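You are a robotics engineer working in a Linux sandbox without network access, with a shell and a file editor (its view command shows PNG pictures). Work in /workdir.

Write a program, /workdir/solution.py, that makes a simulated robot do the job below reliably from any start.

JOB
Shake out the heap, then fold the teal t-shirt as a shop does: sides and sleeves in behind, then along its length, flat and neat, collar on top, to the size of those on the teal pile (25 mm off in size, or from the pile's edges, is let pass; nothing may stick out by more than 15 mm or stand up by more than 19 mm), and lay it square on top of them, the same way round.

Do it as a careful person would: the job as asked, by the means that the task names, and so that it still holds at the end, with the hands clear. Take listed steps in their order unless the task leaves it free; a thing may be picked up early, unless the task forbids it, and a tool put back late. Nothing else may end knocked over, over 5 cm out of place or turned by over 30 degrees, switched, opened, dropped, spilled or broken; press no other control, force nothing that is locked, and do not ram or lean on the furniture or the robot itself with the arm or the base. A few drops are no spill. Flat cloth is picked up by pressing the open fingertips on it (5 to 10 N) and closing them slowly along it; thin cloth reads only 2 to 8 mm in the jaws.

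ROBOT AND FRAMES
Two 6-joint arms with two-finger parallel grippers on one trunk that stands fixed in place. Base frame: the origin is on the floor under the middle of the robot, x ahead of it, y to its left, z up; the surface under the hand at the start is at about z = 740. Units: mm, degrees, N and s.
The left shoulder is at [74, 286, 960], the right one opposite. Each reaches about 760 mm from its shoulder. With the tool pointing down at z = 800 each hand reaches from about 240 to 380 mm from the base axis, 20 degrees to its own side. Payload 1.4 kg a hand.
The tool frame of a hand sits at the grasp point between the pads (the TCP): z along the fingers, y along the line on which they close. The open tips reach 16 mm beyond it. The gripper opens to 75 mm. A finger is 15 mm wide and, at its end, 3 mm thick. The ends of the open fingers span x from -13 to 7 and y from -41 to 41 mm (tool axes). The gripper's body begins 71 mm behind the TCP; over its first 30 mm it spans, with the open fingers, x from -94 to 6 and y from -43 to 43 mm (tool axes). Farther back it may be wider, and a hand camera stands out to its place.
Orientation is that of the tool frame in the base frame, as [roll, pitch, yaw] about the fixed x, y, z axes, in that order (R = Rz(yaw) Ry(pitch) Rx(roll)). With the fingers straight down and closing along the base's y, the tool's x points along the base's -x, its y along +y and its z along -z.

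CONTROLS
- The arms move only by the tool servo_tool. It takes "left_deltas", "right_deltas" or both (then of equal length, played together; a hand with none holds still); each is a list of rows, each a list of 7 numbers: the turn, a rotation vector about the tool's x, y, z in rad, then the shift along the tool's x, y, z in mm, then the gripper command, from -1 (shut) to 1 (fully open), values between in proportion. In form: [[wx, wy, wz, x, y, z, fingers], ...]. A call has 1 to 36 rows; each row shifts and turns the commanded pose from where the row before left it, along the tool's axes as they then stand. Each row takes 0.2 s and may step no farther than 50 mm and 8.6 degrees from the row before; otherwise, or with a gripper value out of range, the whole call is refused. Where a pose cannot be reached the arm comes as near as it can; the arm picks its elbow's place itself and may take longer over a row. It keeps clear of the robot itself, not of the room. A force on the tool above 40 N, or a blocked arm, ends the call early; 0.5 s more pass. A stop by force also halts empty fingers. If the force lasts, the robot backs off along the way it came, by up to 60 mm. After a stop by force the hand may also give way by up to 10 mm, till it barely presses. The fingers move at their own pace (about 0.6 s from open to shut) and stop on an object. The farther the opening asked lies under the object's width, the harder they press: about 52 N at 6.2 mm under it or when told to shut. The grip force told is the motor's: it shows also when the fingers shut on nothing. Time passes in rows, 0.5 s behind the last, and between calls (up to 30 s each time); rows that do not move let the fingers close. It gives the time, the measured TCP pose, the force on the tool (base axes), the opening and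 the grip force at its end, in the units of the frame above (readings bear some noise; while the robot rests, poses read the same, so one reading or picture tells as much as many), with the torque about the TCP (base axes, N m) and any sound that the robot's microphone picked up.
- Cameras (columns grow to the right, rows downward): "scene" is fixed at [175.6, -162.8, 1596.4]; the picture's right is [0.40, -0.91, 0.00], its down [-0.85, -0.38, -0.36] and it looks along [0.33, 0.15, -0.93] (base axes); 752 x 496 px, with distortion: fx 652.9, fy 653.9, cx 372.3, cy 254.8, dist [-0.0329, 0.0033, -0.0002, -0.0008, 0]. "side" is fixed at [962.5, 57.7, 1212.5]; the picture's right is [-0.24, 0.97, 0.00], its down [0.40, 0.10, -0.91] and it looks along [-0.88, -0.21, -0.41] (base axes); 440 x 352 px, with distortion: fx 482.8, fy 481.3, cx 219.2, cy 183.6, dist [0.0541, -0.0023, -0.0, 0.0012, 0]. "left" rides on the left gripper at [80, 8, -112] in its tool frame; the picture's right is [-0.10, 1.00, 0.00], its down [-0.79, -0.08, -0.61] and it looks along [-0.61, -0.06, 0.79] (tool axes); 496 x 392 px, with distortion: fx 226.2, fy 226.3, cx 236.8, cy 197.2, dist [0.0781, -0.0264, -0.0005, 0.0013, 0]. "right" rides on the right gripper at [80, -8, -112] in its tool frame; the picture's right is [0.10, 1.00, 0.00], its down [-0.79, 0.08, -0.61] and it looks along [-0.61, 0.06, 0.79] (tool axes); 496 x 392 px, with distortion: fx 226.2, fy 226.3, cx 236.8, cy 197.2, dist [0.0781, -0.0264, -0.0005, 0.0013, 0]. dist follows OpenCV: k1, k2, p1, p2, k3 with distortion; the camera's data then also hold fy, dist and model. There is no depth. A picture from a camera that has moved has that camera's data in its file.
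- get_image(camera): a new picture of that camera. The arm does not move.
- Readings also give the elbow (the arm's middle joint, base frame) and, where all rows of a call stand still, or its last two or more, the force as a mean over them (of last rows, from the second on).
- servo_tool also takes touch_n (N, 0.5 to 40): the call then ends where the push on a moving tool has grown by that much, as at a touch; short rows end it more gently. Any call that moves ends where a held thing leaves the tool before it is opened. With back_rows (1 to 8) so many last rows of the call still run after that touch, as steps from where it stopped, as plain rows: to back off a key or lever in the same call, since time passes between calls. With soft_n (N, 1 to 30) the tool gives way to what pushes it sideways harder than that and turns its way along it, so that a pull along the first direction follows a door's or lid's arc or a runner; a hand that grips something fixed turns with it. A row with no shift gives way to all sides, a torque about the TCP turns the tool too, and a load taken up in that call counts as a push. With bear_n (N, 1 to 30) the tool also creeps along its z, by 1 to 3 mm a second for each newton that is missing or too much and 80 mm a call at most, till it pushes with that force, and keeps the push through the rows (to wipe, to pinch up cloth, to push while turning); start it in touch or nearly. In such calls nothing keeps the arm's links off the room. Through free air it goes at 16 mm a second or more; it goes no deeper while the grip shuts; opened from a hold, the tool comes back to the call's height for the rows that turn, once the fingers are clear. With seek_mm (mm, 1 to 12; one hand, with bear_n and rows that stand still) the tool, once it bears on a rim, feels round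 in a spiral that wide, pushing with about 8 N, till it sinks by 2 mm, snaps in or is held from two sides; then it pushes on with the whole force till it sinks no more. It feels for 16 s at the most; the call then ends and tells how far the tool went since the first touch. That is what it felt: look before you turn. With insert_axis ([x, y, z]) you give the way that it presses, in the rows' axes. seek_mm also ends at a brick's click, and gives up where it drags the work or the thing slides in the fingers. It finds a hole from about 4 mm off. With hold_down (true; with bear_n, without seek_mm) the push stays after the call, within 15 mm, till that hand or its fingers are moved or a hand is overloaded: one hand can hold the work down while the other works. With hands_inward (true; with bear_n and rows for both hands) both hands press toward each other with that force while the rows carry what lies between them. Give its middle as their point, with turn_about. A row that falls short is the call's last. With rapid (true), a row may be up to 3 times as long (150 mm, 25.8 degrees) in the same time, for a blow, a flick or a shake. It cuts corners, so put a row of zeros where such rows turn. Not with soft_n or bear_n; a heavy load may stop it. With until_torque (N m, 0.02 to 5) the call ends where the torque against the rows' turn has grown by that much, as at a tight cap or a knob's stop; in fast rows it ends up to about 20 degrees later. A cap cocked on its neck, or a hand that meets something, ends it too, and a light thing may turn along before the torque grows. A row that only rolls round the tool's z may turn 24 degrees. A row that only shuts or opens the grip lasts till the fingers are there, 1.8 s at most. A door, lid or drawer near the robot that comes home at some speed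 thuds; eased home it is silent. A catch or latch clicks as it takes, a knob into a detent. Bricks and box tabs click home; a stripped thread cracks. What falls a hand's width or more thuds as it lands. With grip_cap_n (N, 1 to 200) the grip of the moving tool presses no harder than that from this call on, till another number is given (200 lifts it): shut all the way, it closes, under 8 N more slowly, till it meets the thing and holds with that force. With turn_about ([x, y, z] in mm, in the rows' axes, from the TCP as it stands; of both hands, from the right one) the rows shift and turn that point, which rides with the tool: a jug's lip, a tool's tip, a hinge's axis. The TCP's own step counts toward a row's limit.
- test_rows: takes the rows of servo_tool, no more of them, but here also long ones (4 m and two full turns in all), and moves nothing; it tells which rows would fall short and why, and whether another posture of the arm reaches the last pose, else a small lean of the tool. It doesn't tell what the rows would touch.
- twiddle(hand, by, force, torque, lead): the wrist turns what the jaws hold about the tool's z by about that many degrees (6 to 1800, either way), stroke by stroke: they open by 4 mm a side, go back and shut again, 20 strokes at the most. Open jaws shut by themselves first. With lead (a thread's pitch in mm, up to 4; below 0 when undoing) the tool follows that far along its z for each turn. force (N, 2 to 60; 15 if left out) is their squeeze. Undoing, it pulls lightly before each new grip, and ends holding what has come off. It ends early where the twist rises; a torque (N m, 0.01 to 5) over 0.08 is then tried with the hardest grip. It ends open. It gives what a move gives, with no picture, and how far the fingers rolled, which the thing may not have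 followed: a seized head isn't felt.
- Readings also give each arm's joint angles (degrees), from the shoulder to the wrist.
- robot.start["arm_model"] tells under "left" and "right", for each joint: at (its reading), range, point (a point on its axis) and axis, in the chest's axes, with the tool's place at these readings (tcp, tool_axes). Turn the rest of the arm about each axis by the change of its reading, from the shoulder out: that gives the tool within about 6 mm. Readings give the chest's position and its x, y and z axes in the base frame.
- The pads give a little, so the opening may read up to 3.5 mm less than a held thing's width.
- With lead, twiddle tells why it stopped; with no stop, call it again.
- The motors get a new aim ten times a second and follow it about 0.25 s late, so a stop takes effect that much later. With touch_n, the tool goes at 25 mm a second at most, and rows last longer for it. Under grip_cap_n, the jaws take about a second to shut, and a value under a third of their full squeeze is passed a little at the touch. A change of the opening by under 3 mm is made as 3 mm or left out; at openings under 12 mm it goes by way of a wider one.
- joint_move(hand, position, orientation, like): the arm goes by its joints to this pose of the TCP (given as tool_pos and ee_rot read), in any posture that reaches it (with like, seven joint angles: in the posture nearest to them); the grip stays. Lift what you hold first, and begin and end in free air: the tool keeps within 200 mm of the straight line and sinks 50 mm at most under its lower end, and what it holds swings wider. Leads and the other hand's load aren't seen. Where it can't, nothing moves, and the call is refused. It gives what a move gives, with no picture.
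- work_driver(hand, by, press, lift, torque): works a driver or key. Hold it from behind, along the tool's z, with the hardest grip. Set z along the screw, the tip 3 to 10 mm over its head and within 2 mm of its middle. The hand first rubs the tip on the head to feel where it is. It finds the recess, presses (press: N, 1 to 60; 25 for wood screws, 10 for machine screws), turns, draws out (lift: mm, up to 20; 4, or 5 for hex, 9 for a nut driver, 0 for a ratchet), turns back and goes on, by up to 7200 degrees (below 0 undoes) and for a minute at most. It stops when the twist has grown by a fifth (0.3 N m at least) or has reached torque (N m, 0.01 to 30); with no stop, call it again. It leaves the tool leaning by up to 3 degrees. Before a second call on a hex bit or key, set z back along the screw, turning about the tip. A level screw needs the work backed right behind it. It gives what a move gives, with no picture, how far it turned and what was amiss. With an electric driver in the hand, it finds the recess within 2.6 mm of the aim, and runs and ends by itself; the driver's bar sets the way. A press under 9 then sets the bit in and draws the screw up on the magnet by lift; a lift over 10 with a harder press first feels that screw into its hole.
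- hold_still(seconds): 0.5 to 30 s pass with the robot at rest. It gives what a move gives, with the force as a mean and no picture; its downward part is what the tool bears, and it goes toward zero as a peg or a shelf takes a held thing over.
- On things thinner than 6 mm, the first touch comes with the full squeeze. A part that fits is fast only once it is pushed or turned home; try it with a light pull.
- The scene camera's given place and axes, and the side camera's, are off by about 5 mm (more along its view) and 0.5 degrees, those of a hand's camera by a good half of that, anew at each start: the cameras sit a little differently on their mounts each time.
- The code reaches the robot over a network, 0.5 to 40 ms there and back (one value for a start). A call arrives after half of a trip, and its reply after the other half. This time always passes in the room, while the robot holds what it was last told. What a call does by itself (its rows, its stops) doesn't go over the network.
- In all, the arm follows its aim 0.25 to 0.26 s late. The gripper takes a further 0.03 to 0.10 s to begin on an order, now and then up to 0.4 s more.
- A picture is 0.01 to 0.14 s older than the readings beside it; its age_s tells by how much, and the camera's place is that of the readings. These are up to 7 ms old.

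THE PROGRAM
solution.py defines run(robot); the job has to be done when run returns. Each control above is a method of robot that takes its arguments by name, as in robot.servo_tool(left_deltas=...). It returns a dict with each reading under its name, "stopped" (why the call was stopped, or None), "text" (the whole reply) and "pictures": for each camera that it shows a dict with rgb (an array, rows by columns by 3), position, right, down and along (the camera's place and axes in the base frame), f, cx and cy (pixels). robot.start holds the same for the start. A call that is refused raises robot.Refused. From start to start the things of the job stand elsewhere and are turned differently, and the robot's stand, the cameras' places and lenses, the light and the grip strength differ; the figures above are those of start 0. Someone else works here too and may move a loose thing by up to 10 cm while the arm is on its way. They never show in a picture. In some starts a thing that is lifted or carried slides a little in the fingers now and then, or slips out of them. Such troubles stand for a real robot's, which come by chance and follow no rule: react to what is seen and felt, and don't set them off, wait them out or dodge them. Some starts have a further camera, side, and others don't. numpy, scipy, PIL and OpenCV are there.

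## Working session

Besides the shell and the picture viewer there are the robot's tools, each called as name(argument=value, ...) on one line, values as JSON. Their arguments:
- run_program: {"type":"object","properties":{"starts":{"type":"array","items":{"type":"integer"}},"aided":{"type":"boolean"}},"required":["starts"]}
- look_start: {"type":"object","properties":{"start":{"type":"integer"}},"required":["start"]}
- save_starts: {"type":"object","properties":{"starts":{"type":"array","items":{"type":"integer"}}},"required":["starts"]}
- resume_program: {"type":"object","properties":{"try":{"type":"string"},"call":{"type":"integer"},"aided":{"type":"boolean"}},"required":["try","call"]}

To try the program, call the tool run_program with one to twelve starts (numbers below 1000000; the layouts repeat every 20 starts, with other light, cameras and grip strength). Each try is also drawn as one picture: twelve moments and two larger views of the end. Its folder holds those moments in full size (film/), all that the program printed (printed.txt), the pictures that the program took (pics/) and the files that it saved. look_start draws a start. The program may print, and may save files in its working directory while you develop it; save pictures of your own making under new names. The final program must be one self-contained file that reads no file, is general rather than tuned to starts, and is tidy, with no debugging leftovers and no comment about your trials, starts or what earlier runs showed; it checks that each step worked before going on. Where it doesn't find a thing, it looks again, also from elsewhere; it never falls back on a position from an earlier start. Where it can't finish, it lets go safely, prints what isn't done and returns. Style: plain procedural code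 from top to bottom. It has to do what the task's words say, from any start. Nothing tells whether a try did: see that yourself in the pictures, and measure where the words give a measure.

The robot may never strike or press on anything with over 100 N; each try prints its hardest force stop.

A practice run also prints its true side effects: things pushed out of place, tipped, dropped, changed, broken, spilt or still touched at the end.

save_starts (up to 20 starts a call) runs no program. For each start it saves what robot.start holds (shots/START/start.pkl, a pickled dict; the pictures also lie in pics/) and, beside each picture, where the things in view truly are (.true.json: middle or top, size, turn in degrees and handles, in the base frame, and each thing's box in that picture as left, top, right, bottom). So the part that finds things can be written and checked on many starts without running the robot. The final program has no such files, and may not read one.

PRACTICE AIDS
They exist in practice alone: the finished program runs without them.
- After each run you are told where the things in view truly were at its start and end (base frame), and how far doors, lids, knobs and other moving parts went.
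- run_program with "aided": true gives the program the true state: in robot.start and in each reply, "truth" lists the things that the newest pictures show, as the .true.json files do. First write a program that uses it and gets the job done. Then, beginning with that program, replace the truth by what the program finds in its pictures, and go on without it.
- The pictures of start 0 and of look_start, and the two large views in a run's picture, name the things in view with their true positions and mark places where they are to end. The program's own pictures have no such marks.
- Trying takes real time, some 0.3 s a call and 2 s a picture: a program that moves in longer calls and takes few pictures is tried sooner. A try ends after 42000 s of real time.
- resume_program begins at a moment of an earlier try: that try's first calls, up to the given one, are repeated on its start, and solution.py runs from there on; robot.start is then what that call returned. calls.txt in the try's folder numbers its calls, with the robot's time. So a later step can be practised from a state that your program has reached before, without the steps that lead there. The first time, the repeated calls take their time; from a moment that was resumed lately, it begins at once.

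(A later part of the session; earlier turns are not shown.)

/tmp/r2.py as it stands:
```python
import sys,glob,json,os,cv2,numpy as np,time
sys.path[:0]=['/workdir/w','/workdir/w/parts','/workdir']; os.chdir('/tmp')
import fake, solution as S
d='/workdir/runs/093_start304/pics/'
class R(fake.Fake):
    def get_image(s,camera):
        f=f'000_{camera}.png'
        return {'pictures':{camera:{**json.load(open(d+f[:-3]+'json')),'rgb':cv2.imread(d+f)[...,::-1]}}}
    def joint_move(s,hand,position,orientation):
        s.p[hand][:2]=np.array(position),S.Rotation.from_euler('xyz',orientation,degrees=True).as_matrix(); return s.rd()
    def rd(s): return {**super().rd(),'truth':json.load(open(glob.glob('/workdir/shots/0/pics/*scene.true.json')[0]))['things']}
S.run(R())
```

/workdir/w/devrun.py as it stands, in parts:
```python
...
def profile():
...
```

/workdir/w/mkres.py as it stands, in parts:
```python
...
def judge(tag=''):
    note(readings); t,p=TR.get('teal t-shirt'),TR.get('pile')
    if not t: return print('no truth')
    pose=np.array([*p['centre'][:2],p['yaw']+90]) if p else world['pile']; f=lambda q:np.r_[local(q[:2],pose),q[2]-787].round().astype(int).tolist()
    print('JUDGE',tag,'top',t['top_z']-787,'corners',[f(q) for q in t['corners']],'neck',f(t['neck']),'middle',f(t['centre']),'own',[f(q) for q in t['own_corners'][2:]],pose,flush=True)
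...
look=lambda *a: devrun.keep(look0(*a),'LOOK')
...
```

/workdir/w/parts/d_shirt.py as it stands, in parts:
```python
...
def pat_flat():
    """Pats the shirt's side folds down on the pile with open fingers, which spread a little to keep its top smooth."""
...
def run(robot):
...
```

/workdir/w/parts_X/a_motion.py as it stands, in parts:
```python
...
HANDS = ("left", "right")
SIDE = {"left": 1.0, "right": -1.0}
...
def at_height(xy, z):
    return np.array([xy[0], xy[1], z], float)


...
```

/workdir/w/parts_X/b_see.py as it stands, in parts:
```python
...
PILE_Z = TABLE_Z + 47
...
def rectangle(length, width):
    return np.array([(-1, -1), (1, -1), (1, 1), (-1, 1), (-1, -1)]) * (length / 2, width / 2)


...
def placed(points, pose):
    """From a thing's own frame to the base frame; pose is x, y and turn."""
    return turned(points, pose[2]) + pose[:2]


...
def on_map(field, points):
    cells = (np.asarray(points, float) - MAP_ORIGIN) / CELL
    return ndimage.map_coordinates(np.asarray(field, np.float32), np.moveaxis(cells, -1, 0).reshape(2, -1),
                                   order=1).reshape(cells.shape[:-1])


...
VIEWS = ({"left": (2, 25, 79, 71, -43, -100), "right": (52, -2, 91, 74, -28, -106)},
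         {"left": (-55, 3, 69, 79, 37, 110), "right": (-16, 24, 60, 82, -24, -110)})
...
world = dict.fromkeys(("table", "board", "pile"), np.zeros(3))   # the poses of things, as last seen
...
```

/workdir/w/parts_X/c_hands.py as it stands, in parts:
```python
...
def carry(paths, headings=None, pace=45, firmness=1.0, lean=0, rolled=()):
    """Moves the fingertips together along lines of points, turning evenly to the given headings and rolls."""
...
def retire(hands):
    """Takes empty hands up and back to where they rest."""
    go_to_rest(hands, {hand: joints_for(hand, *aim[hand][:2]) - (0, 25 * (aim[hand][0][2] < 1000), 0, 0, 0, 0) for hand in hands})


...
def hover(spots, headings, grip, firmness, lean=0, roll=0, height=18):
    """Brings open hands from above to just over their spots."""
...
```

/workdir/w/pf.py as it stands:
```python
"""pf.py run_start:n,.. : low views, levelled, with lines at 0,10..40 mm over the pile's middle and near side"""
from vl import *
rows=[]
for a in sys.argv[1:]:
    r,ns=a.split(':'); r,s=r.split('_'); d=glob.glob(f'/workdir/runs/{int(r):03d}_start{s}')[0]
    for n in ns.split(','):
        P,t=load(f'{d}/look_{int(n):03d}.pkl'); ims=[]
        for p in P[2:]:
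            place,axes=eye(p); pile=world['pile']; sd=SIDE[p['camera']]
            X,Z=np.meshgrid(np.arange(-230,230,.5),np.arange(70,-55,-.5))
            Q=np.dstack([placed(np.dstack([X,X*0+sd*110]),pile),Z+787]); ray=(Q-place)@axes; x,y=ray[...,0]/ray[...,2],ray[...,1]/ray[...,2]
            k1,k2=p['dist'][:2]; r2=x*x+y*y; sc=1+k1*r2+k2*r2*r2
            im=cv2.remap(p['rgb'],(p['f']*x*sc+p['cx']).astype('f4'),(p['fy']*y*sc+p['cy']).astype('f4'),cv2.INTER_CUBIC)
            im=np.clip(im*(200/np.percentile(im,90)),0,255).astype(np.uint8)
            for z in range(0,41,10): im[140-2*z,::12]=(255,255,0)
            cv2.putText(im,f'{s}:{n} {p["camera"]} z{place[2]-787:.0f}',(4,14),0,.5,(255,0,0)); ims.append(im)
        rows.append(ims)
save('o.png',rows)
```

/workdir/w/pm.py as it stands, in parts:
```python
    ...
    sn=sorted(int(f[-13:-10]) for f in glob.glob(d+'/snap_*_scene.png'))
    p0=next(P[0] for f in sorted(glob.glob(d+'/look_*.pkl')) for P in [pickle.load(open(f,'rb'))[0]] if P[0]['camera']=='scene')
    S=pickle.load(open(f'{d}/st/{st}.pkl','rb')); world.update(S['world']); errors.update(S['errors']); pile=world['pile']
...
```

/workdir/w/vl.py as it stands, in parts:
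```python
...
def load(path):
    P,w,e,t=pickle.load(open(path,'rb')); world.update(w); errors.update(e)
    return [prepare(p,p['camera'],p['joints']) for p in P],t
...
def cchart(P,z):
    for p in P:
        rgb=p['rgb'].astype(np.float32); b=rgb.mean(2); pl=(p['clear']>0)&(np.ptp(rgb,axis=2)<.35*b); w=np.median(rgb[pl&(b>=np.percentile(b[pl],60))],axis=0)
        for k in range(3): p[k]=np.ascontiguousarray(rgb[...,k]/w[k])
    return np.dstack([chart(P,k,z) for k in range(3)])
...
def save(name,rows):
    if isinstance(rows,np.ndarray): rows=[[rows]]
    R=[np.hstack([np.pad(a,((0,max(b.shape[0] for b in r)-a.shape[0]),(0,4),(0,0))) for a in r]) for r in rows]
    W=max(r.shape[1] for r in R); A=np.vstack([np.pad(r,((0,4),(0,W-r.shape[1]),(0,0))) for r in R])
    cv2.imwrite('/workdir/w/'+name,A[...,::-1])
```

View /workdir/w/o.png

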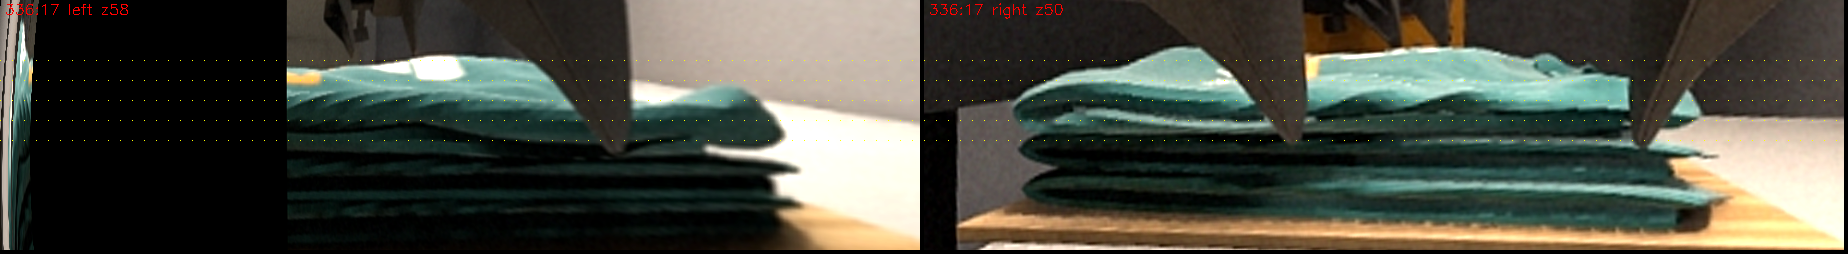

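```bash
cd /workdir/w; python3 mkres.py 336 5 <<'E'
def lane(hand,y,xs,z=-1):
    sp=lambda x,y:placed((x,y*SIDE[hand]),world['pile'])
    hover({hand:sp(xs[0],y)},{hand:world['pile'][2]-90*SIDE[hand]},1,1,27,height=112)
    for x in xs:
        carry({hand:[at_height(sp(x,y+o),PILE_Z+h) for o,h in ((0,65),(3,z),(5,z),(5,65))]},pace=40,lean=27); judge(f'{hand} {x} {y}')
    retire([hand])
lane('left',35,(50,15,-55,-90)); lane('right',35,(50,15,-55,-90)); profile(); look()
pat_flat(); judge('end'); profile(); look()
E
```

```text
1461 lines; longest 137
{'table': array([ 617.2, -291.8,    2.5]), 'board': array([390.2,  40. ,  -0.2]), 'pile': array([381.5,  34.9,   2.6]), 'home': array([ 475.4, -472.6,   -7.4])}
```

resume_program(try="094_start336", call=328, aided=true)

```text
start 336: the program ran to its end; ended at 510 s after 56 calls; force stops 0; side effects: shirt board was pushed out of place; picture: runs/096_start336/film.png
truly, at the start (base frame, mm): teal t-shirt middle [531.0, -40.0, 784.0], its own corners (two of the hem, then the upper outer ends) [[519.0, 53.0, 744.0], [550.0, -50.0, 742.0], [402.0, 34.0, 752.0], [587.0, 31.0, 741.0]], the middle of its top edge [504.0, -151.0, 745.0], 12% lying open; smoked cupboard door middle [-91.0, 459.0, 1228.0], turned to 0.0 degrees (shut 0.0, open 110.0)
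truly, at the end (base frame, mm): teal t-shirt middle [361.0, 41.0, 799.0], its own corners (two of the hem, then the upper outer ends) [[473.0, 60.0, 796.0], [494.0, -41.0, 790.0], [431.0, 86.0, 808.0], [400.0, 17.0, 804.0]], the middle of its top edge [538.0, 62.0, 789.0], 28% lying open; folded teal t-shirt middle [383.0, 38.0, 777.0], turned -89.0 degrees; folded teal t-shirt middle [390.0, 33.0, 758.0], turned -91.0 degrees; shirt board middle [392.0, 39.0, 744.0], turned -90.0 degrees
truly, parts that move: smoked cupboard door turns from 0 (shut) to 110 (open) degrees: 0 at the start, 0 to 0 on the way, 0 at the end
```

```bash
cd /workdir/w; cat > rv.py <<'E'
"""rv.py RUN..: profiles and top views of resumed runs"""
from vl import *
import subprocess
g=np.moveaxis(np.mgrid[-215:216,-175:176],0,-1).astype(float); A=[]; ims=[]
for r in sys.argv[1:]:
    d=glob.glob(f'/workdir/runs/{r}_*')[0]
    for f in sorted(glob.glob(d+'/look_*.pkl')):
        P,_=load(f)
        if np.abs(P[0]['joints']-VIEWS[0]['left']).max()>1: A.append(f'{r}_{d[-3:]}:{f[-7:-4]}'); continue
        C=cchart(P,PILE_Z+25); a=np.dstack([on_map(C[...,k],placed(g,world['pile'])) for k in range(3)])
        a=np.ascontiguousarray((np.nan_to_num(a).clip(0,9)*1.2*255).clip(0,255).astype(np.uint8)[::-1,::-1])
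        cv2.rectangle(a,(175-143,215-186),(175+143,215+186),(255,255,0),1); cv2.putText(a,r+':'+f[-7:-4],(5,20),0,.6,(255,0,0),2); ims.append(a)
subprocess.run(['python3','pf.py',*A]); save('o.png',[[cv2.imread('o.png')[...,::-1]],ims])
E
grep -v '^#' ../runs/096_start336/log.txt | cut -c1-220; python3 rv.py 095 096
```

```text
JUDGE left 50 35 top 39.0 corners [[143, 127, 9], [-189, 122, 24], [-168, -147, 16], [158, -110, 9]] neck [156, 21, 2] middle [-22, 4, 13] own [[51, 50, 23], [18, -20, 20]] [383.  38.   1.]
JUDGE left 15 35 top 39.0 corners [[143, 126, 9], [-188, 121, 24], [-167, -146, 17], [158, -110, 9]] neck [156, 21, 2] middle [-22, 4, 13] own [[49, 49, 16], [18, -20, 20]] [383.  38.   1.]
JUDGE left -55 35 top 38.0 corners [[143, 126, 9], [-187, 120, 28], [-167, -146, 17], [158, -110, 9]] neck [156, 21, 2] middle [-22, 4, 13] own [[49, 49, 17], [18, -20, 20]] [383.  38.   1.]
JUDGE left -90 35 top 38.0 corners [[143, 126, 9], [-188, 120, 25], [-167, -146, 16], [158, -110, 9]] neck [156, 21, 2] middle [-22, 4, 13] own [[49, 49, 17], [18, -20, 20]] [383.  38.   1.]
JUDGE right 50 35 top 39.0 corners [[143, 126, 9], [-188, 119, 26], [-168, -147, 16], [158, -110, 9]] neck [156, 21, 2] middle [-22, 3, 13] own [[49, 47, 20], [17, -21, 16]] [383.  38.   1.]
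JUDGE right 15 35 top 39.0 corners [[143, 126, 9], [-188, 119, 26], [-168, -147, 16], [158, -110, 9]] neck [156, 21, 2] middle [-22, 3, 13] own [[49, 47, 20], [17, -21, 17]] [383.  38.   1.]
JUDGE right -55 35 top 39.0 corners [[143, 126, 9], [-188, 119, 26], [-168, -146, 16], [158, -110, 9]] neck [156, 21, 2] middle [-22, 3, 13] own [[49, 47, 20], [17, -21, 17]] [383.  38.   1.]
JUDGE right -90 35 top 39.0 corners [[143, 126, 9], [-188, 119, 26], [-167, -146, 18], [158, -110, 9]] neck [156, 21, 2] middle [-22, 3, 13] own [[49, 47, 20], [17, -21, 17]] [383.  38.   1.]
PEEK 23
LOOK 32
JUDGE end top 37.0 corners [[142, 128, 8], [-189, 121, 19], [-169, -147, 12], [155, -114, 8]] neck [155, 21, 2] middle [-22, 3, 12] own [[49, 47, 21], [17, -21, 17]] [383.  38.   1.]
PEEK 47
LOOK 56
```

View /workdir/w/o.png

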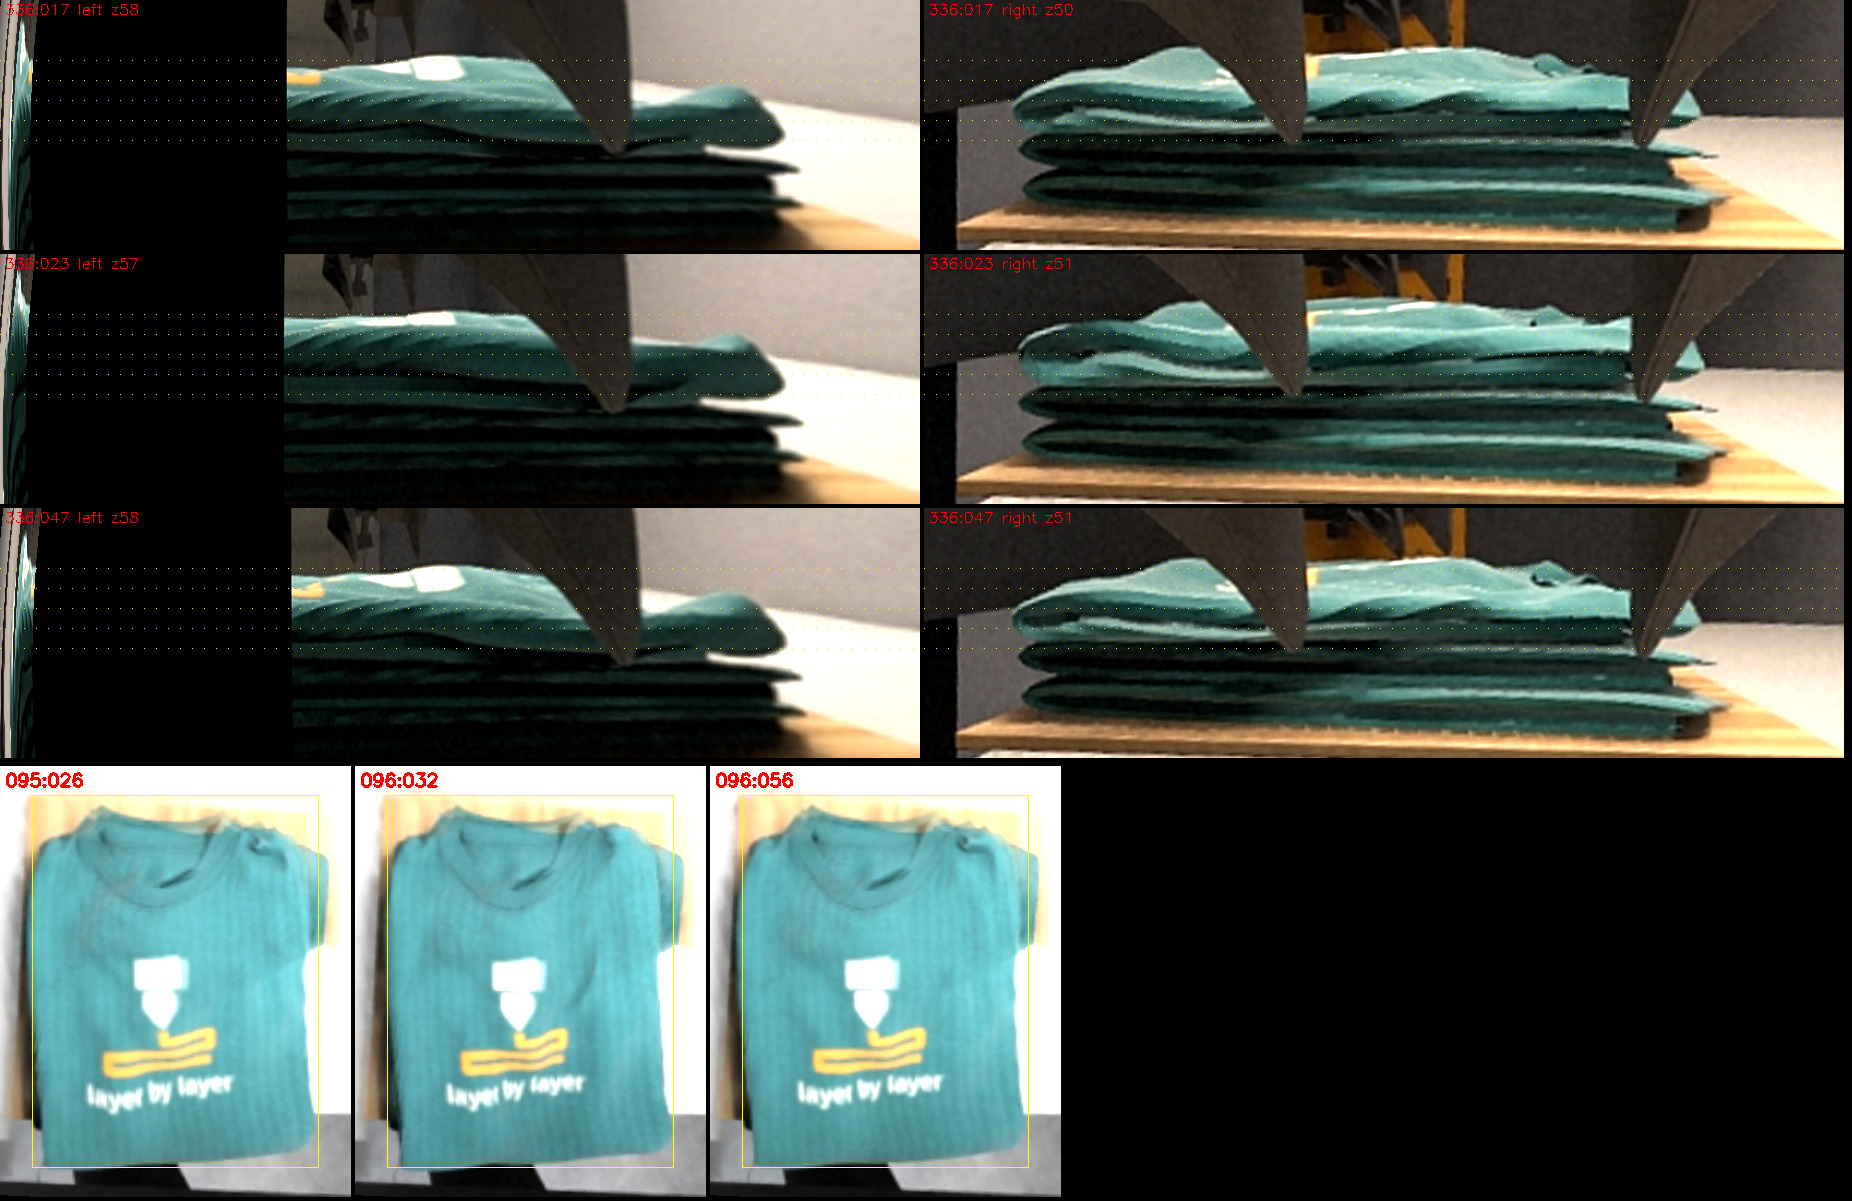

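```bash
cd /workdir/w; cat > /tmp/lane.txt <<'E'
def lane(hands,y,xs,z=-1,spread=6,first=True,last=True):
    sp=lambda h,x,y:placed((x,y*SIDE[h]),world['pile'])
    if first: hover({h:sp(h,xs[0],y) for h in hands},{h:world['pile'][2]-90*SIDE[h] for h in hands},1,1,27,height=112)
    for x in xs:
        carry({h:[at_height(sp(h,x,y+o),PILE_Z+k) for o,k in ((0,65),(spread,z),(1.5*spread,z),(1.5*spread,65))] for h in hands},pace=40,lean=27); judge(f'{hands} {x} {y}')
    if last: retire(hands)
E
(cat /tmp/lane.txt; cat <<'E'
lane(HANDS,66,(-128,-90,-20,50),-8,last=False); lane(HANDS,102,(50,-20,-90,-128),-8,first=False); profile(); look()
E
) | python3 mkres.py 336 5; cd ..; python3 -B /tmp/r2.py; grep -v '^#\|JUDGE' /tmp/log.txt | cut -c1-150
```

```text
1461 lines; longest 137
{'table': array([ 617.2, -291.8,    2.5]), 'board': array([390.2,  40. ,  -0.2]), 'pile': array([381.5,  34.9,   2.6]), 'home': array([ 475.4, -472.6,   -7.4])}
   CLASH? 6 body body 6 [254.  93. 980.] [253. -24. 984.]
   CLASH? 12 body body 1 [254.  93. 893.] [254. -25. 898.]
   CLASH? 14 body body 1 [253.  94. 868.] [253. -26. 872.]
   CLASH? 7 body body 5 [290. 105. 832.] [292. -31. 835.]
   CLASH? -10 body body 2 [361. 100. 867.] [363. -21. 870.]
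   CLASH? -9 body body 2 [432. 104. 867.] [434. -20. 868.]
   CLASH? 10 body body 0 [431. 113. 867.] [435. -29. 868.]
PEEK 20
LOOK 29
```

```bash
cd /workdir/w; sed -i 's/last=True):/last=True,lean=27):/; s/1,1,27,height/1,1,lean,height/; s/lean=27); judge/lean=lean); print([np.array(stance(h)) for h in hands]); judge/' /tmp/lane.txt
(cat /tmp/lane.txt; cat <<'E'
lane(HANDS,70,(-128,-90,-20,50),-8,last=False,lean=40); lane(HANDS,102,(50,-20,-90,-128),-8,first=False); profile(); look()
E
) | python3 mkres.py 336 5; cd ..; python3 -B /tmp/r2.py; grep -v '^#\|JUDGE' /tmp/log.txt | cut -c1-150; cat w/caps.py
```

```text
1461 lines; longest 137
{'table': array([ 617.2, -291.8,    2.5]), 'board': array([390.2,  40. ,  -0.2]), 'pile': array([381.5,  34.9,   2.6]), 'home': array([ 475.4, -472.6,   -7.4])}
[array([-102.4,   42. ]), array([107.6,  39. ])]
[array([-102.4,   42. ]), array([107.6,  39. ])]
[array([-102.4,   42. ]), array([107.6,  39. ])]
[array([-102.4,   42. ]), array([107.6,  39. ])]
[array([-102.4,   30. ]), array([107.6,  30. ])]
[array([-102.4,   30. ]), array([107.6,  30. ])]
[array([-102.4,   30. ]), array([107.6,  30. ])]
[array([-112.4,   33. ]), array([112.6,  33. ])]
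PEEK 20
LOOK 29
import sys; sys.path[:0]=['/workdir/w','/workdir/w/parts']
from c_hands import *
NAMES=['upper','fore','link','wrist','body','finger','cam']
def segs(hand,q):
    turn,lift,elbow,wp=np.radians(q[:4]); out=np.array([np.cos(turn),np.sin(turn),0]); d=lambda a:np.sin(a)*out+np.cos(a)*UP
    s=shoulder(hand)+20*out; e=s+264*d(lift); w1=e+252.3*d(lift+elbow-np.radians(13.76)); w2=w1+74*d(lift+elbow+wp)
    p,A=pose_for(hand,np.array(q,float)); T=lambda *v:p+A@np.array(v,float)
    return np.array([(s,e),(e,w1),(w1,w2),(w2,T(-44,0,-100)),(T(-80,0,-85),T(-5,0,-85)),(T(-20,0,-70),T(0,0,10)),(T(-10,0,-112),T(80,8*SIDE[hand],-112))])
def dists(ql,qr):
    t=np.linspace(0,1,13)[:,None]; L,R=[s[:,None,0]*(1-t)+s[:,None,1]*t for s in (segs('left',ql),segs('right',qr))]
    return np.linalg.norm(L[:,None,:,None]-R[None,:,None,:],axis=-1).min((2,3))
RAD=np.full(7,55.)
try: RAD=np.load('/workdir/w/rad.npy')
except Exception: pass
def clearance(ql,qr):
    D=dists(ql,qr)-RAD[:,None]-RAD; i=np.unravel_index(D.argmin(),D.shape); return D[i],NAMES[i[0]],NAMES[i[1]]
```

resume_program(try="094_start336", call=328, aided=true)

```text
start 336: the program ran to its end; ended at 477 s after 29 calls; force stops 0; side effects: shirt board was pushed out of place; picture: runs/097_start336/film.png
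truly, at the start (base frame, mm): teal t-shirt middle [531.0, -40.0, 784.0], its own corners (two of the hem, then the upper outer ends) [[519.0, 53.0, 744.0], [550.0, -50.0, 742.0], [402.0, 34.0, 752.0], [587.0, 31.0, 741.0]], the middle of its top edge [504.0, -151.0, 745.0], 12% lying open; smoked cupboard door middle [-91.0, 459.0, 1228.0], turned to 0.0 degrees (shut 0.0, open 110.0)
truly, at the end (base frame, mm): teal t-shirt middle [361.0, 41.0, 799.0], its own corners (two of the hem, then the upper outer ends) [[473.0, 60.0, 796.0], [494.0, -41.0, 791.0], [433.0, 88.0, 811.0], [400.0, 17.0, 806.0]], the middle of its top edge [537.0, 62.0, 789.0], 28% lying open; folded teal t-shirt middle [384.0, 38.0, 777.0], turned -89.0 degrees; folded teal t-shirt middle [390.0, 33.0, 758.0], turned -91.0 degrees; shirt board middle [392.0, 39.0, 744.0], turned -90.0 degrees
truly, parts that move: smoked cupboard door turns from 0 (shut) to 110 (open) degrees: 0 at the start, 0 to 0 on the way, 0 at the end
```

```bash
cd /workdir/w; grep -v '^\[' ../runs/097_start336/log.txt | cut -c1-200; python3 rv.py 095 097
```

```text
#1 2r 442.3s 7R  |l 256,101,924 e4,1,4 F1,-1,1 w74.9 |r 255,-28,927 e2,1,3 F1,1,1 w74.6
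#2 1r 443.3s 2  |l 256,101,872 e3,0,5 F-0,1,2 w74.9 |r 255,-29,876 e2,1,4 F-0,1,3 w74.6
#3 22r 445.1s 6  |l 250,110,866 e-2,-0,-1 F-0,-1,-1 w74.9 |r 252,-41,869 e-2,-1,-3 F-0,1,-2 w74.6
JUDGE ('left', 'right') -128 70 top 39.0 corners [[143, 127, 9], [-191, 120, 20], [-172, -146, 13], [156, -112, 8]] neck [155, 21, 2] middle [-22, 3, 13] own [[52, 49, 27], [18, -20, 19]] [383.  38.  
#4 32r 446.9s 6  |l 287,112,864 e-4,-0,-2 F1,0,-1 w74.9 |r 291,-42,867 e-2,-2,-3 F-0,0,-2 w74.6
JUDGE ('left', 'right') -90 70 top 39.0 corners [[143, 127, 9], [-190, 120, 21], [-172, -146, 13], [155, -112, 8]] neck [155, 21, 2] middle [-22, 3, 13] own [[52, 49, 27], [17, -20, 19]] [383.  38.   
#5 24r 448.9s 7  |l 359,115,863 e-2,-2,-3 F-0,0,-1 w74.9 |r 362,-40,864 e-3,-1,-5 F-0,0,-2 w74.6
JUDGE ('left', 'right') -20 70 top 39.0 corners [[143, 126, 9], [-190, 120, 20], [-171, -146, 13], [155, -111, 8]] neck [155, 21, 2] middle [-22, 3, 13] own [[51, 50, 25], [18, -21, 19]] [383.  38.   
#6 24r 451.0s 7  |l 428,118,861 e-3,-2,-4 F-2,-0,-1 w74.9 |r 433,-38,860 e-2,-1,-7 F-2,-1,-1 w74.6
JUDGE ('left', 'right') 50 70 top 39.0 corners [[143, 126, 9], [-190, 120, 20], [-171, -146, 13], [155, -111, 9]] neck [155, 21, 2] middle [-22, 3, 13] own [[51, 49, 24], [18, -21, 19]] [383.  38.   1
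#7 22r 452.8s 6  |l 427,151,862 e-3,1,-5 F-0,1,-1 w74.9 |r 435,-67,861 e-3,-1,-7 F1,0,-2 w74.6
JUDGE ('left', 'right') 50 102 top 40.0 corners [[143, 127, 8], [-190, 120, 21], [-170, -146, 14], [155, -112, 9]] neck [154, 21, 2] middle [-22, 3, 12] own [[51, 49, 25], [18, -21, 19]] [383.  38.   
#8 24r 454.8s 7  |l 355,145,864 e-4,-2,-3 F-1,-1,-2 w74.9 |r 363,-68,864 e-4,0,-5 F-1,1,-2 w74.6
JUDGE ('left', 'right') -20 102 top 39.0 corners [[143, 127, 8], [-188, 121, 22], [-169, -147, 14], [155, -112, 9]] neck [154, 21, 2] middle [-22, 3, 12] own [[51, 49, 25], [18, -21, 19]] [383.  38.  
#9 23r 456.8s 7  |l 286,141,865 e-3,-1,-3 F1,-0,-1 w74.9 |r 292,-70,867 e-3,-1,-3 F1,0,-1 w74.6
JUDGE ('left', 'right') -90 102 top 39.0 corners [[142, 127, 8], [-188, 121, 22], [-169, -148, 14], [154, -112, 9]] neck [154, 21, 2] middle [-22, 3, 12] own [[51, 49, 24], [18, -21, 19]] [383.  38.  
#10 26r 458.6s 6R  |l 250,139,866 e-2,-1,-0 F-0,-1,-0 w74.9 |r 255,-73,867 e-2,-3,-4 F-2,-0,-0 w74.6
JUDGE ('left', 'right') -128 102 top 39.0 corners [[141, 127, 8], [-191, 121, 19], [-172, -147, 9], [153, -112, 9]] neck [153, 21, 2] middle [-23, 3, 12] own [[50, 49, 24], [16, -21, 19]] [384.  38.  
#11 5r 460.8s 8R  |l 333,258,1112 e-1,-3,1 F-2,-1,-4 w74.9 |r 336,-299,1112 e-1,1,0 F0,2,-1 w74.6
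#12 1r 461.6s 0  |l 333,260,1112 e-1,-1,1 F-0,-2,-1 w74.9 |r 336,-299,1112 e-1,1,0 F0,1,-2 w74.6
#13 1r 462.3s 0  |l 333,260,1112 e-1,-1,1 F-1,-1,-1 w74.9 |r 336,-299,1112 e-1,1,0 F-1,-0,-0 w74.6
#14 3r 464.1s 6R  |l 222,282,833 e2,-1,3 F2,0,0 w74.9 |r 244,-218,833 e2,1,1 F0,-2,1 w74.6
#17 3r 466.1s 7R  |l 380,336,834 e2,2,3 F-0,-0,0 w74.9 |r 415,-268,828 e3,-1,4 F0,0,1 w74.6
#20 4r 468.4s 8R  |l 334,263,1111 e-0,1,-1 F-1,0,-3 w74.9 |r 340,-301,1108 e3,-1,-3 F0,-1,-1 w74.6
PEEK 20
#23 3r 470.8s 9R  |l 468,169,1035 e-3,0,1 F0,-1,-0 w0.0 |r 350,-116,1103 e-1,-1,3 F0,1,2 w0.0
#26 6r 474.5s 15R  |l 371,90,1203 e1,-0,-2 F1,-2,2 w0.0 |r 443,-520,1091 e-1,1,4 F-3,1,-2 w0.0
#29 3r 476.7s 8R  |l 334,262,1111 e0,0,-0 F0,-0,2 w0.0 |r 336,-302,1111 e-1,-2,-0 F1,-1,2 w0.0
LOOK 29
```

View /workdir/w/o.png

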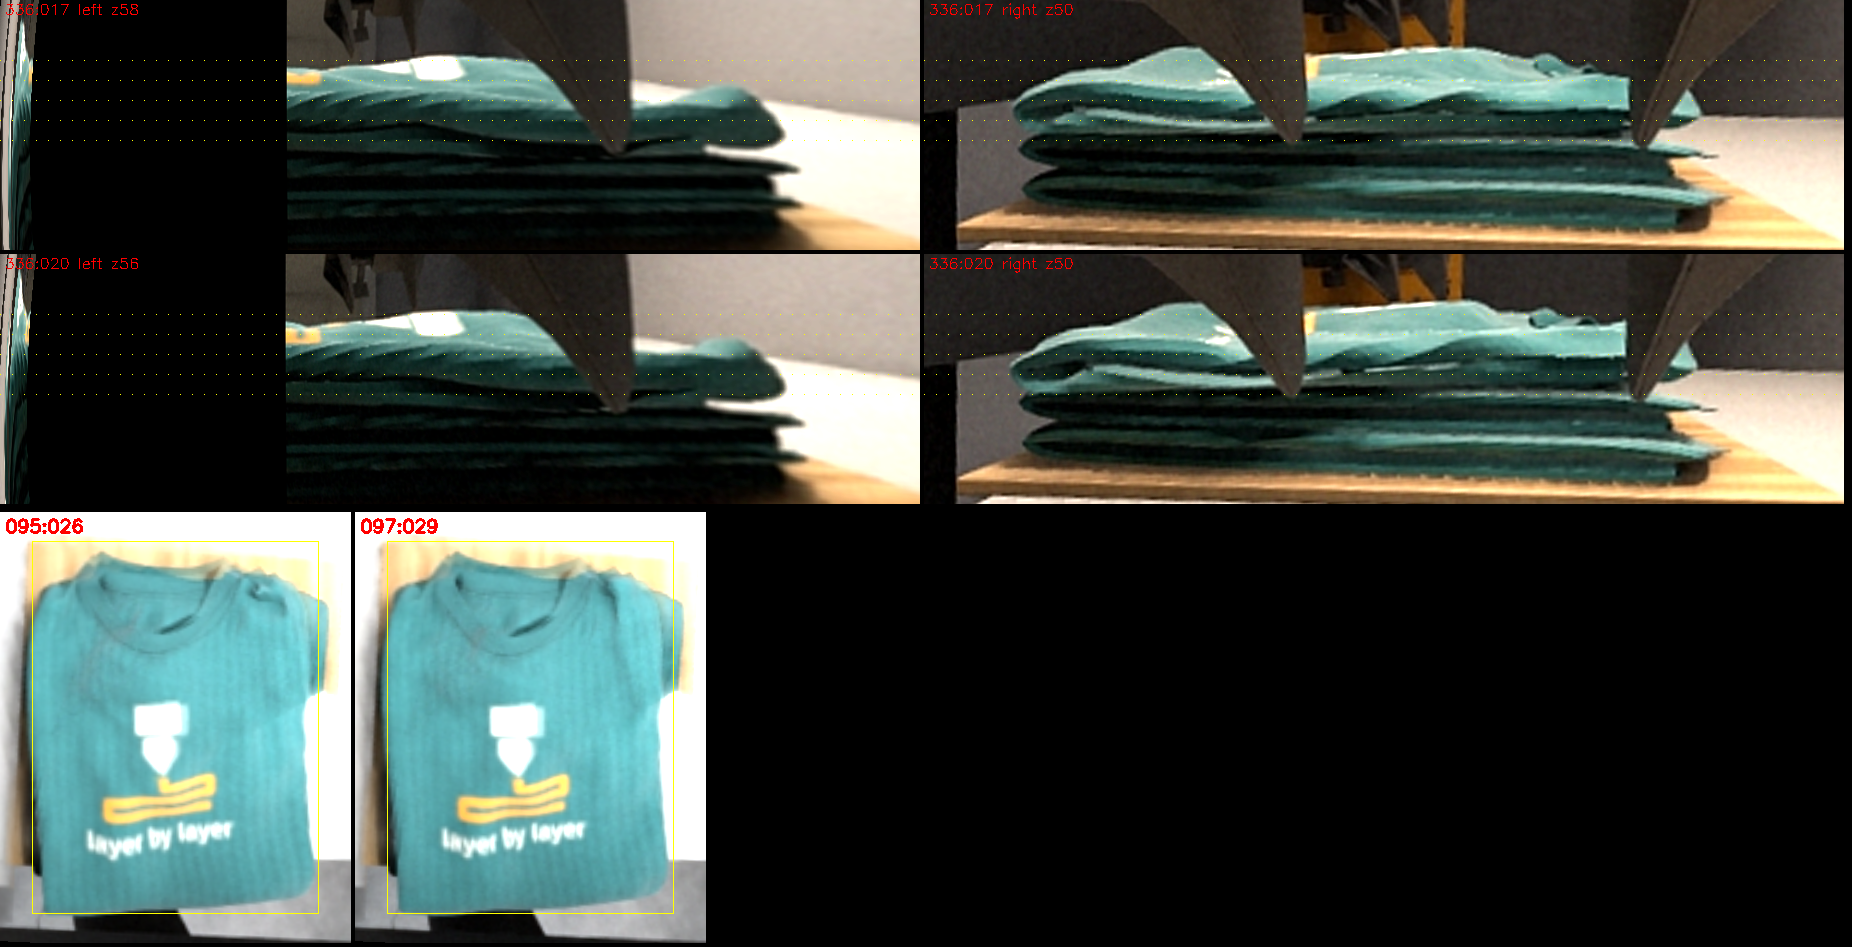

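```bash
cd /workdir/w; (cat /tmp/lane.txt; cat <<'E'
xs=(-118,-35,0,35)
lane(['left'],0,xs,spread=2,last=False); lane(['left'],42,xs[::-1],spread=2,first=False); lane(['right'],42,xs,spread=2); pat_flat(); judge('end'); profile(); look()
E
) | python3 mkres.py 336 5; cd ..; python3 -B /tmp/r2.py; grep -v '^#\|JUDGE' /tmp/log.txt | cut -c1-150
```

```text
1461 lines; longest 137
{'table': array([ 617.2, -291.8,    2.5]), 'board': array([390.2,  40. ,  -0.2]), 'pile': array([381.5,  34.9,   2.6]), 'home': array([ 475.4, -472.6,   -7.4])}
[array([-87.4,  27. ])]
[array([-87.4,  27. ])]
[array([-87.4,  27. ])]
[array([-87.4,  27. ])]
[array([-87.4,  27. ])]
[array([-87.4,  27. ])]
[array([-87.4,  27. ])]
[array([-87.4,  27. ])]
[array([97.6, 33. ])]
[array([97.6, 30. ])]
[array([97.6, 30. ])]
[array([97.6, 30. ])]
PEEK 35
LOOK 44
```

resume_program(try="094_start336", call=328, aided=true)

```text
start 336: the program ran to its end; ended at 503 s after 44 calls; force stops 0; side effects: shirt board was pushed out of place; picture: runs/098_start336/film.png
truly, at the start (base frame, mm): teal t-shirt middle [531.0, -40.0, 784.0], its own corners (two of the hem, then the upper outer ends) [[519.0, 53.0, 744.0], [550.0, -50.0, 742.0], [402.0, 34.0, 752.0], [587.0, 31.0, 741.0]], the middle of its top edge [504.0, -151.0, 745.0], 12% lying open; smoked cupboard door middle [-91.0, 459.0, 1228.0], turned to 0.0 degrees (shut 0.0, open 110.0)
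truly, at the end (base frame, mm): teal t-shirt middle [361.0, 40.0, 799.0], its own corners (two of the hem, then the upper outer ends) [[473.0, 60.0, 796.0], [494.0, -41.0, 790.0], [435.0, 84.0, 807.0], [403.0, 16.0, 803.0]], the middle of its top edge [538.0, 62.0, 789.0], 28% lying open; folded teal t-shirt middle [384.0, 38.0, 777.0], turned -89.0 degrees; folded teal t-shirt middle [390.0, 33.0, 758.0], turned -91.0 degrees; shirt board middle [392.0, 39.0, 744.0], turned -90.0 degrees
truly, parts that move: smoked cupboard door turns from 0 (shut) to 110 (open) degrees: 0 at the start, 0 to 0 on the way, 0 at the end
```

```bash
cd /workdir/w; grep -v '^\[\|^#' ../runs/098_start336/log.txt | cut -c1-200; python3 rv.py 095 098; awk '{printf "%s:%s:%s ", $1,$2,substr($4,1,1)}' ../runs/094_start325/calls.txt | tr ' ' '\n' | sed -n 305,356p | tr '\n' ' '
```

```text
JUDGE ['left'] -118 0 top 39.0 corners [[143, 127, 9], [-189, 118, 28], [-168, -146, 16], [158, -110, 9]] neck [156, 21, 2] middle [-22, 3, 13] own [[53, 49, 27], [18, -20, 19]] [383.  38.   1.]
JUDGE ['left'] -35 0 top 39.0 corners [[143, 126, 9], [-187, 118, 29], [-168, -146, 16], [158, -110, 8]] neck [156, 21, 2] middle [-21, 3, 13] own [[52, 49, 28], [19, -22, 18]] [383.  38.   1.]
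JUDGE ['left'] 0 0 top 39.0 corners [[143, 126, 9], [-188, 118, 29], [-168, -146, 16], [158, -111, 8]] neck [156, 21, 2] middle [-21, 3, 13] own [[54, 46, 24], [20, -20, 17]] [383.  38.   1.]
JUDGE ['left'] 35 0 top 39.0 corners [[143, 126, 9], [-188, 118, 29], [-168, -146, 16], [158, -110, 9]] neck [156, 21, 2] middle [-22, 3, 13] own [[54, 46, 24], [20, -21, 17]] [383.  38.   1.]
JUDGE ['left'] 35 42 top 39.0 corners [[143, 127, 9], [-187, 118, 29], [-168, -146, 16], [158, -111, 9]] neck [156, 21, 2] middle [-21, 3, 13] own [[54, 47, 21], [21, -20, 17]] [383.  38.   1.]
JUDGE ['left'] 0 42 top 39.0 corners [[144, 127, 9], [-187, 118, 29], [-168, -146, 16], [158, -111, 9]] neck [156, 21, 2] middle [-21, 3, 13] own [[55, 47, 19], [21, -20, 17]] [383.  38.   1.]
JUDGE ['left'] -35 42 top 38.0 corners [[144, 127, 9], [-186, 118, 29], [-168, -147, 16], [158, -111, 9]] neck [156, 21, 2] middle [-21, 3, 13] own [[54, 47, 19], [21, -20, 17]] [383.  38.   1.]
JUDGE ['left'] -118 42 top 38.0 corners [[144, 127, 9], [-188, 115, 30], [-168, -147, 16], [158, -111, 9]] neck [156, 21, 2] middle [-21, 3, 12] own [[54, 47, 19], [21, -21, 17]] [383.  38.   1.]
JUDGE ['right'] -118 42 top 38.0 corners [[143, 126, 8], [-188, 115, 30], [-168, -144, 20], [158, -111, 8]] neck [156, 20, 2] middle [-22, 3, 12] own [[54, 47, 19], [20, -21, 17]] [383.  38.   1.]
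JUDGE ['right'] -35 42 top 39.0 corners [[143, 126, 9], [-188, 115, 30], [-168, -144, 20], [158, -111, 8]] neck [156, 20, 2] middle [-22, 3, 12] own [[54, 45, 20], [20, -21, 16]] [383.  38.   1.]
JUDGE ['right'] 0 42 top 39.0 corners [[143, 126, 9], [-188, 115, 30], [-168, -144, 19], [158, -111, 8]] neck [156, 21, 2] middle [-22, 3, 12] own [[54, 45, 20], [20, -21, 15]] [383.  38.   1.]
JUDGE ['right'] 35 42 top 39.0 corners [[143, 126, 9], [-188, 115, 30], [-168, -144, 19], [158, -111, 8]] neck [156, 21, 2] middle [-22, 3, 12] own [[54, 45, 20], [20, -21, 15]] [383.  38.   1.]
JUDGE end top 34.0 corners [[141, 128, 8], [-189, 119, 20], [-171, -147, 12], [154, -114, 9]] neck [154, 21, 2] middle [-23, 2, 12] own [[52, 45, 20], [19, -22, 16]] [384.  38.   1.]
PEEK 35
LOOK 44
305:394.5:s 306:394.5:g 307:394.6:g 308:398.1:s 309:398.1:g 310:398.1:g 311:400.3:s 312:403.0:s 313:403.9:s 314:405.0:s 315:406.6:s 316:407.9:s 317:409.5:s 318:411.2:s 319:413.8:s 320:414.9:s 321:417.1:s 322:418.5:s 323:419.4:s 324:421.1:s 325:422.0:s 326:423.5:s 327:424.4:s 328:426.2:s 329:427.3:s 330:429.3:s 331:430.6:s 332:432.6:s 333:433.5:s 334:435.2:s 335:437.0:s 336:439.0:s 337:440.9:s 338:442.9:s 339:445.0:s 340:445.7:j 341:446.4:j 342:448.7:s 343:448.7:g 344:448.8:g 345:452.3:s 346:452.3:g 347:452.3:g 348:454.5:s 349:455.2:j 350:455.9:j 351:457.6:s 352:458.5:s 353:459.5:s 354:460.2:s 355:460.9:s 356:461.8:s 
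```

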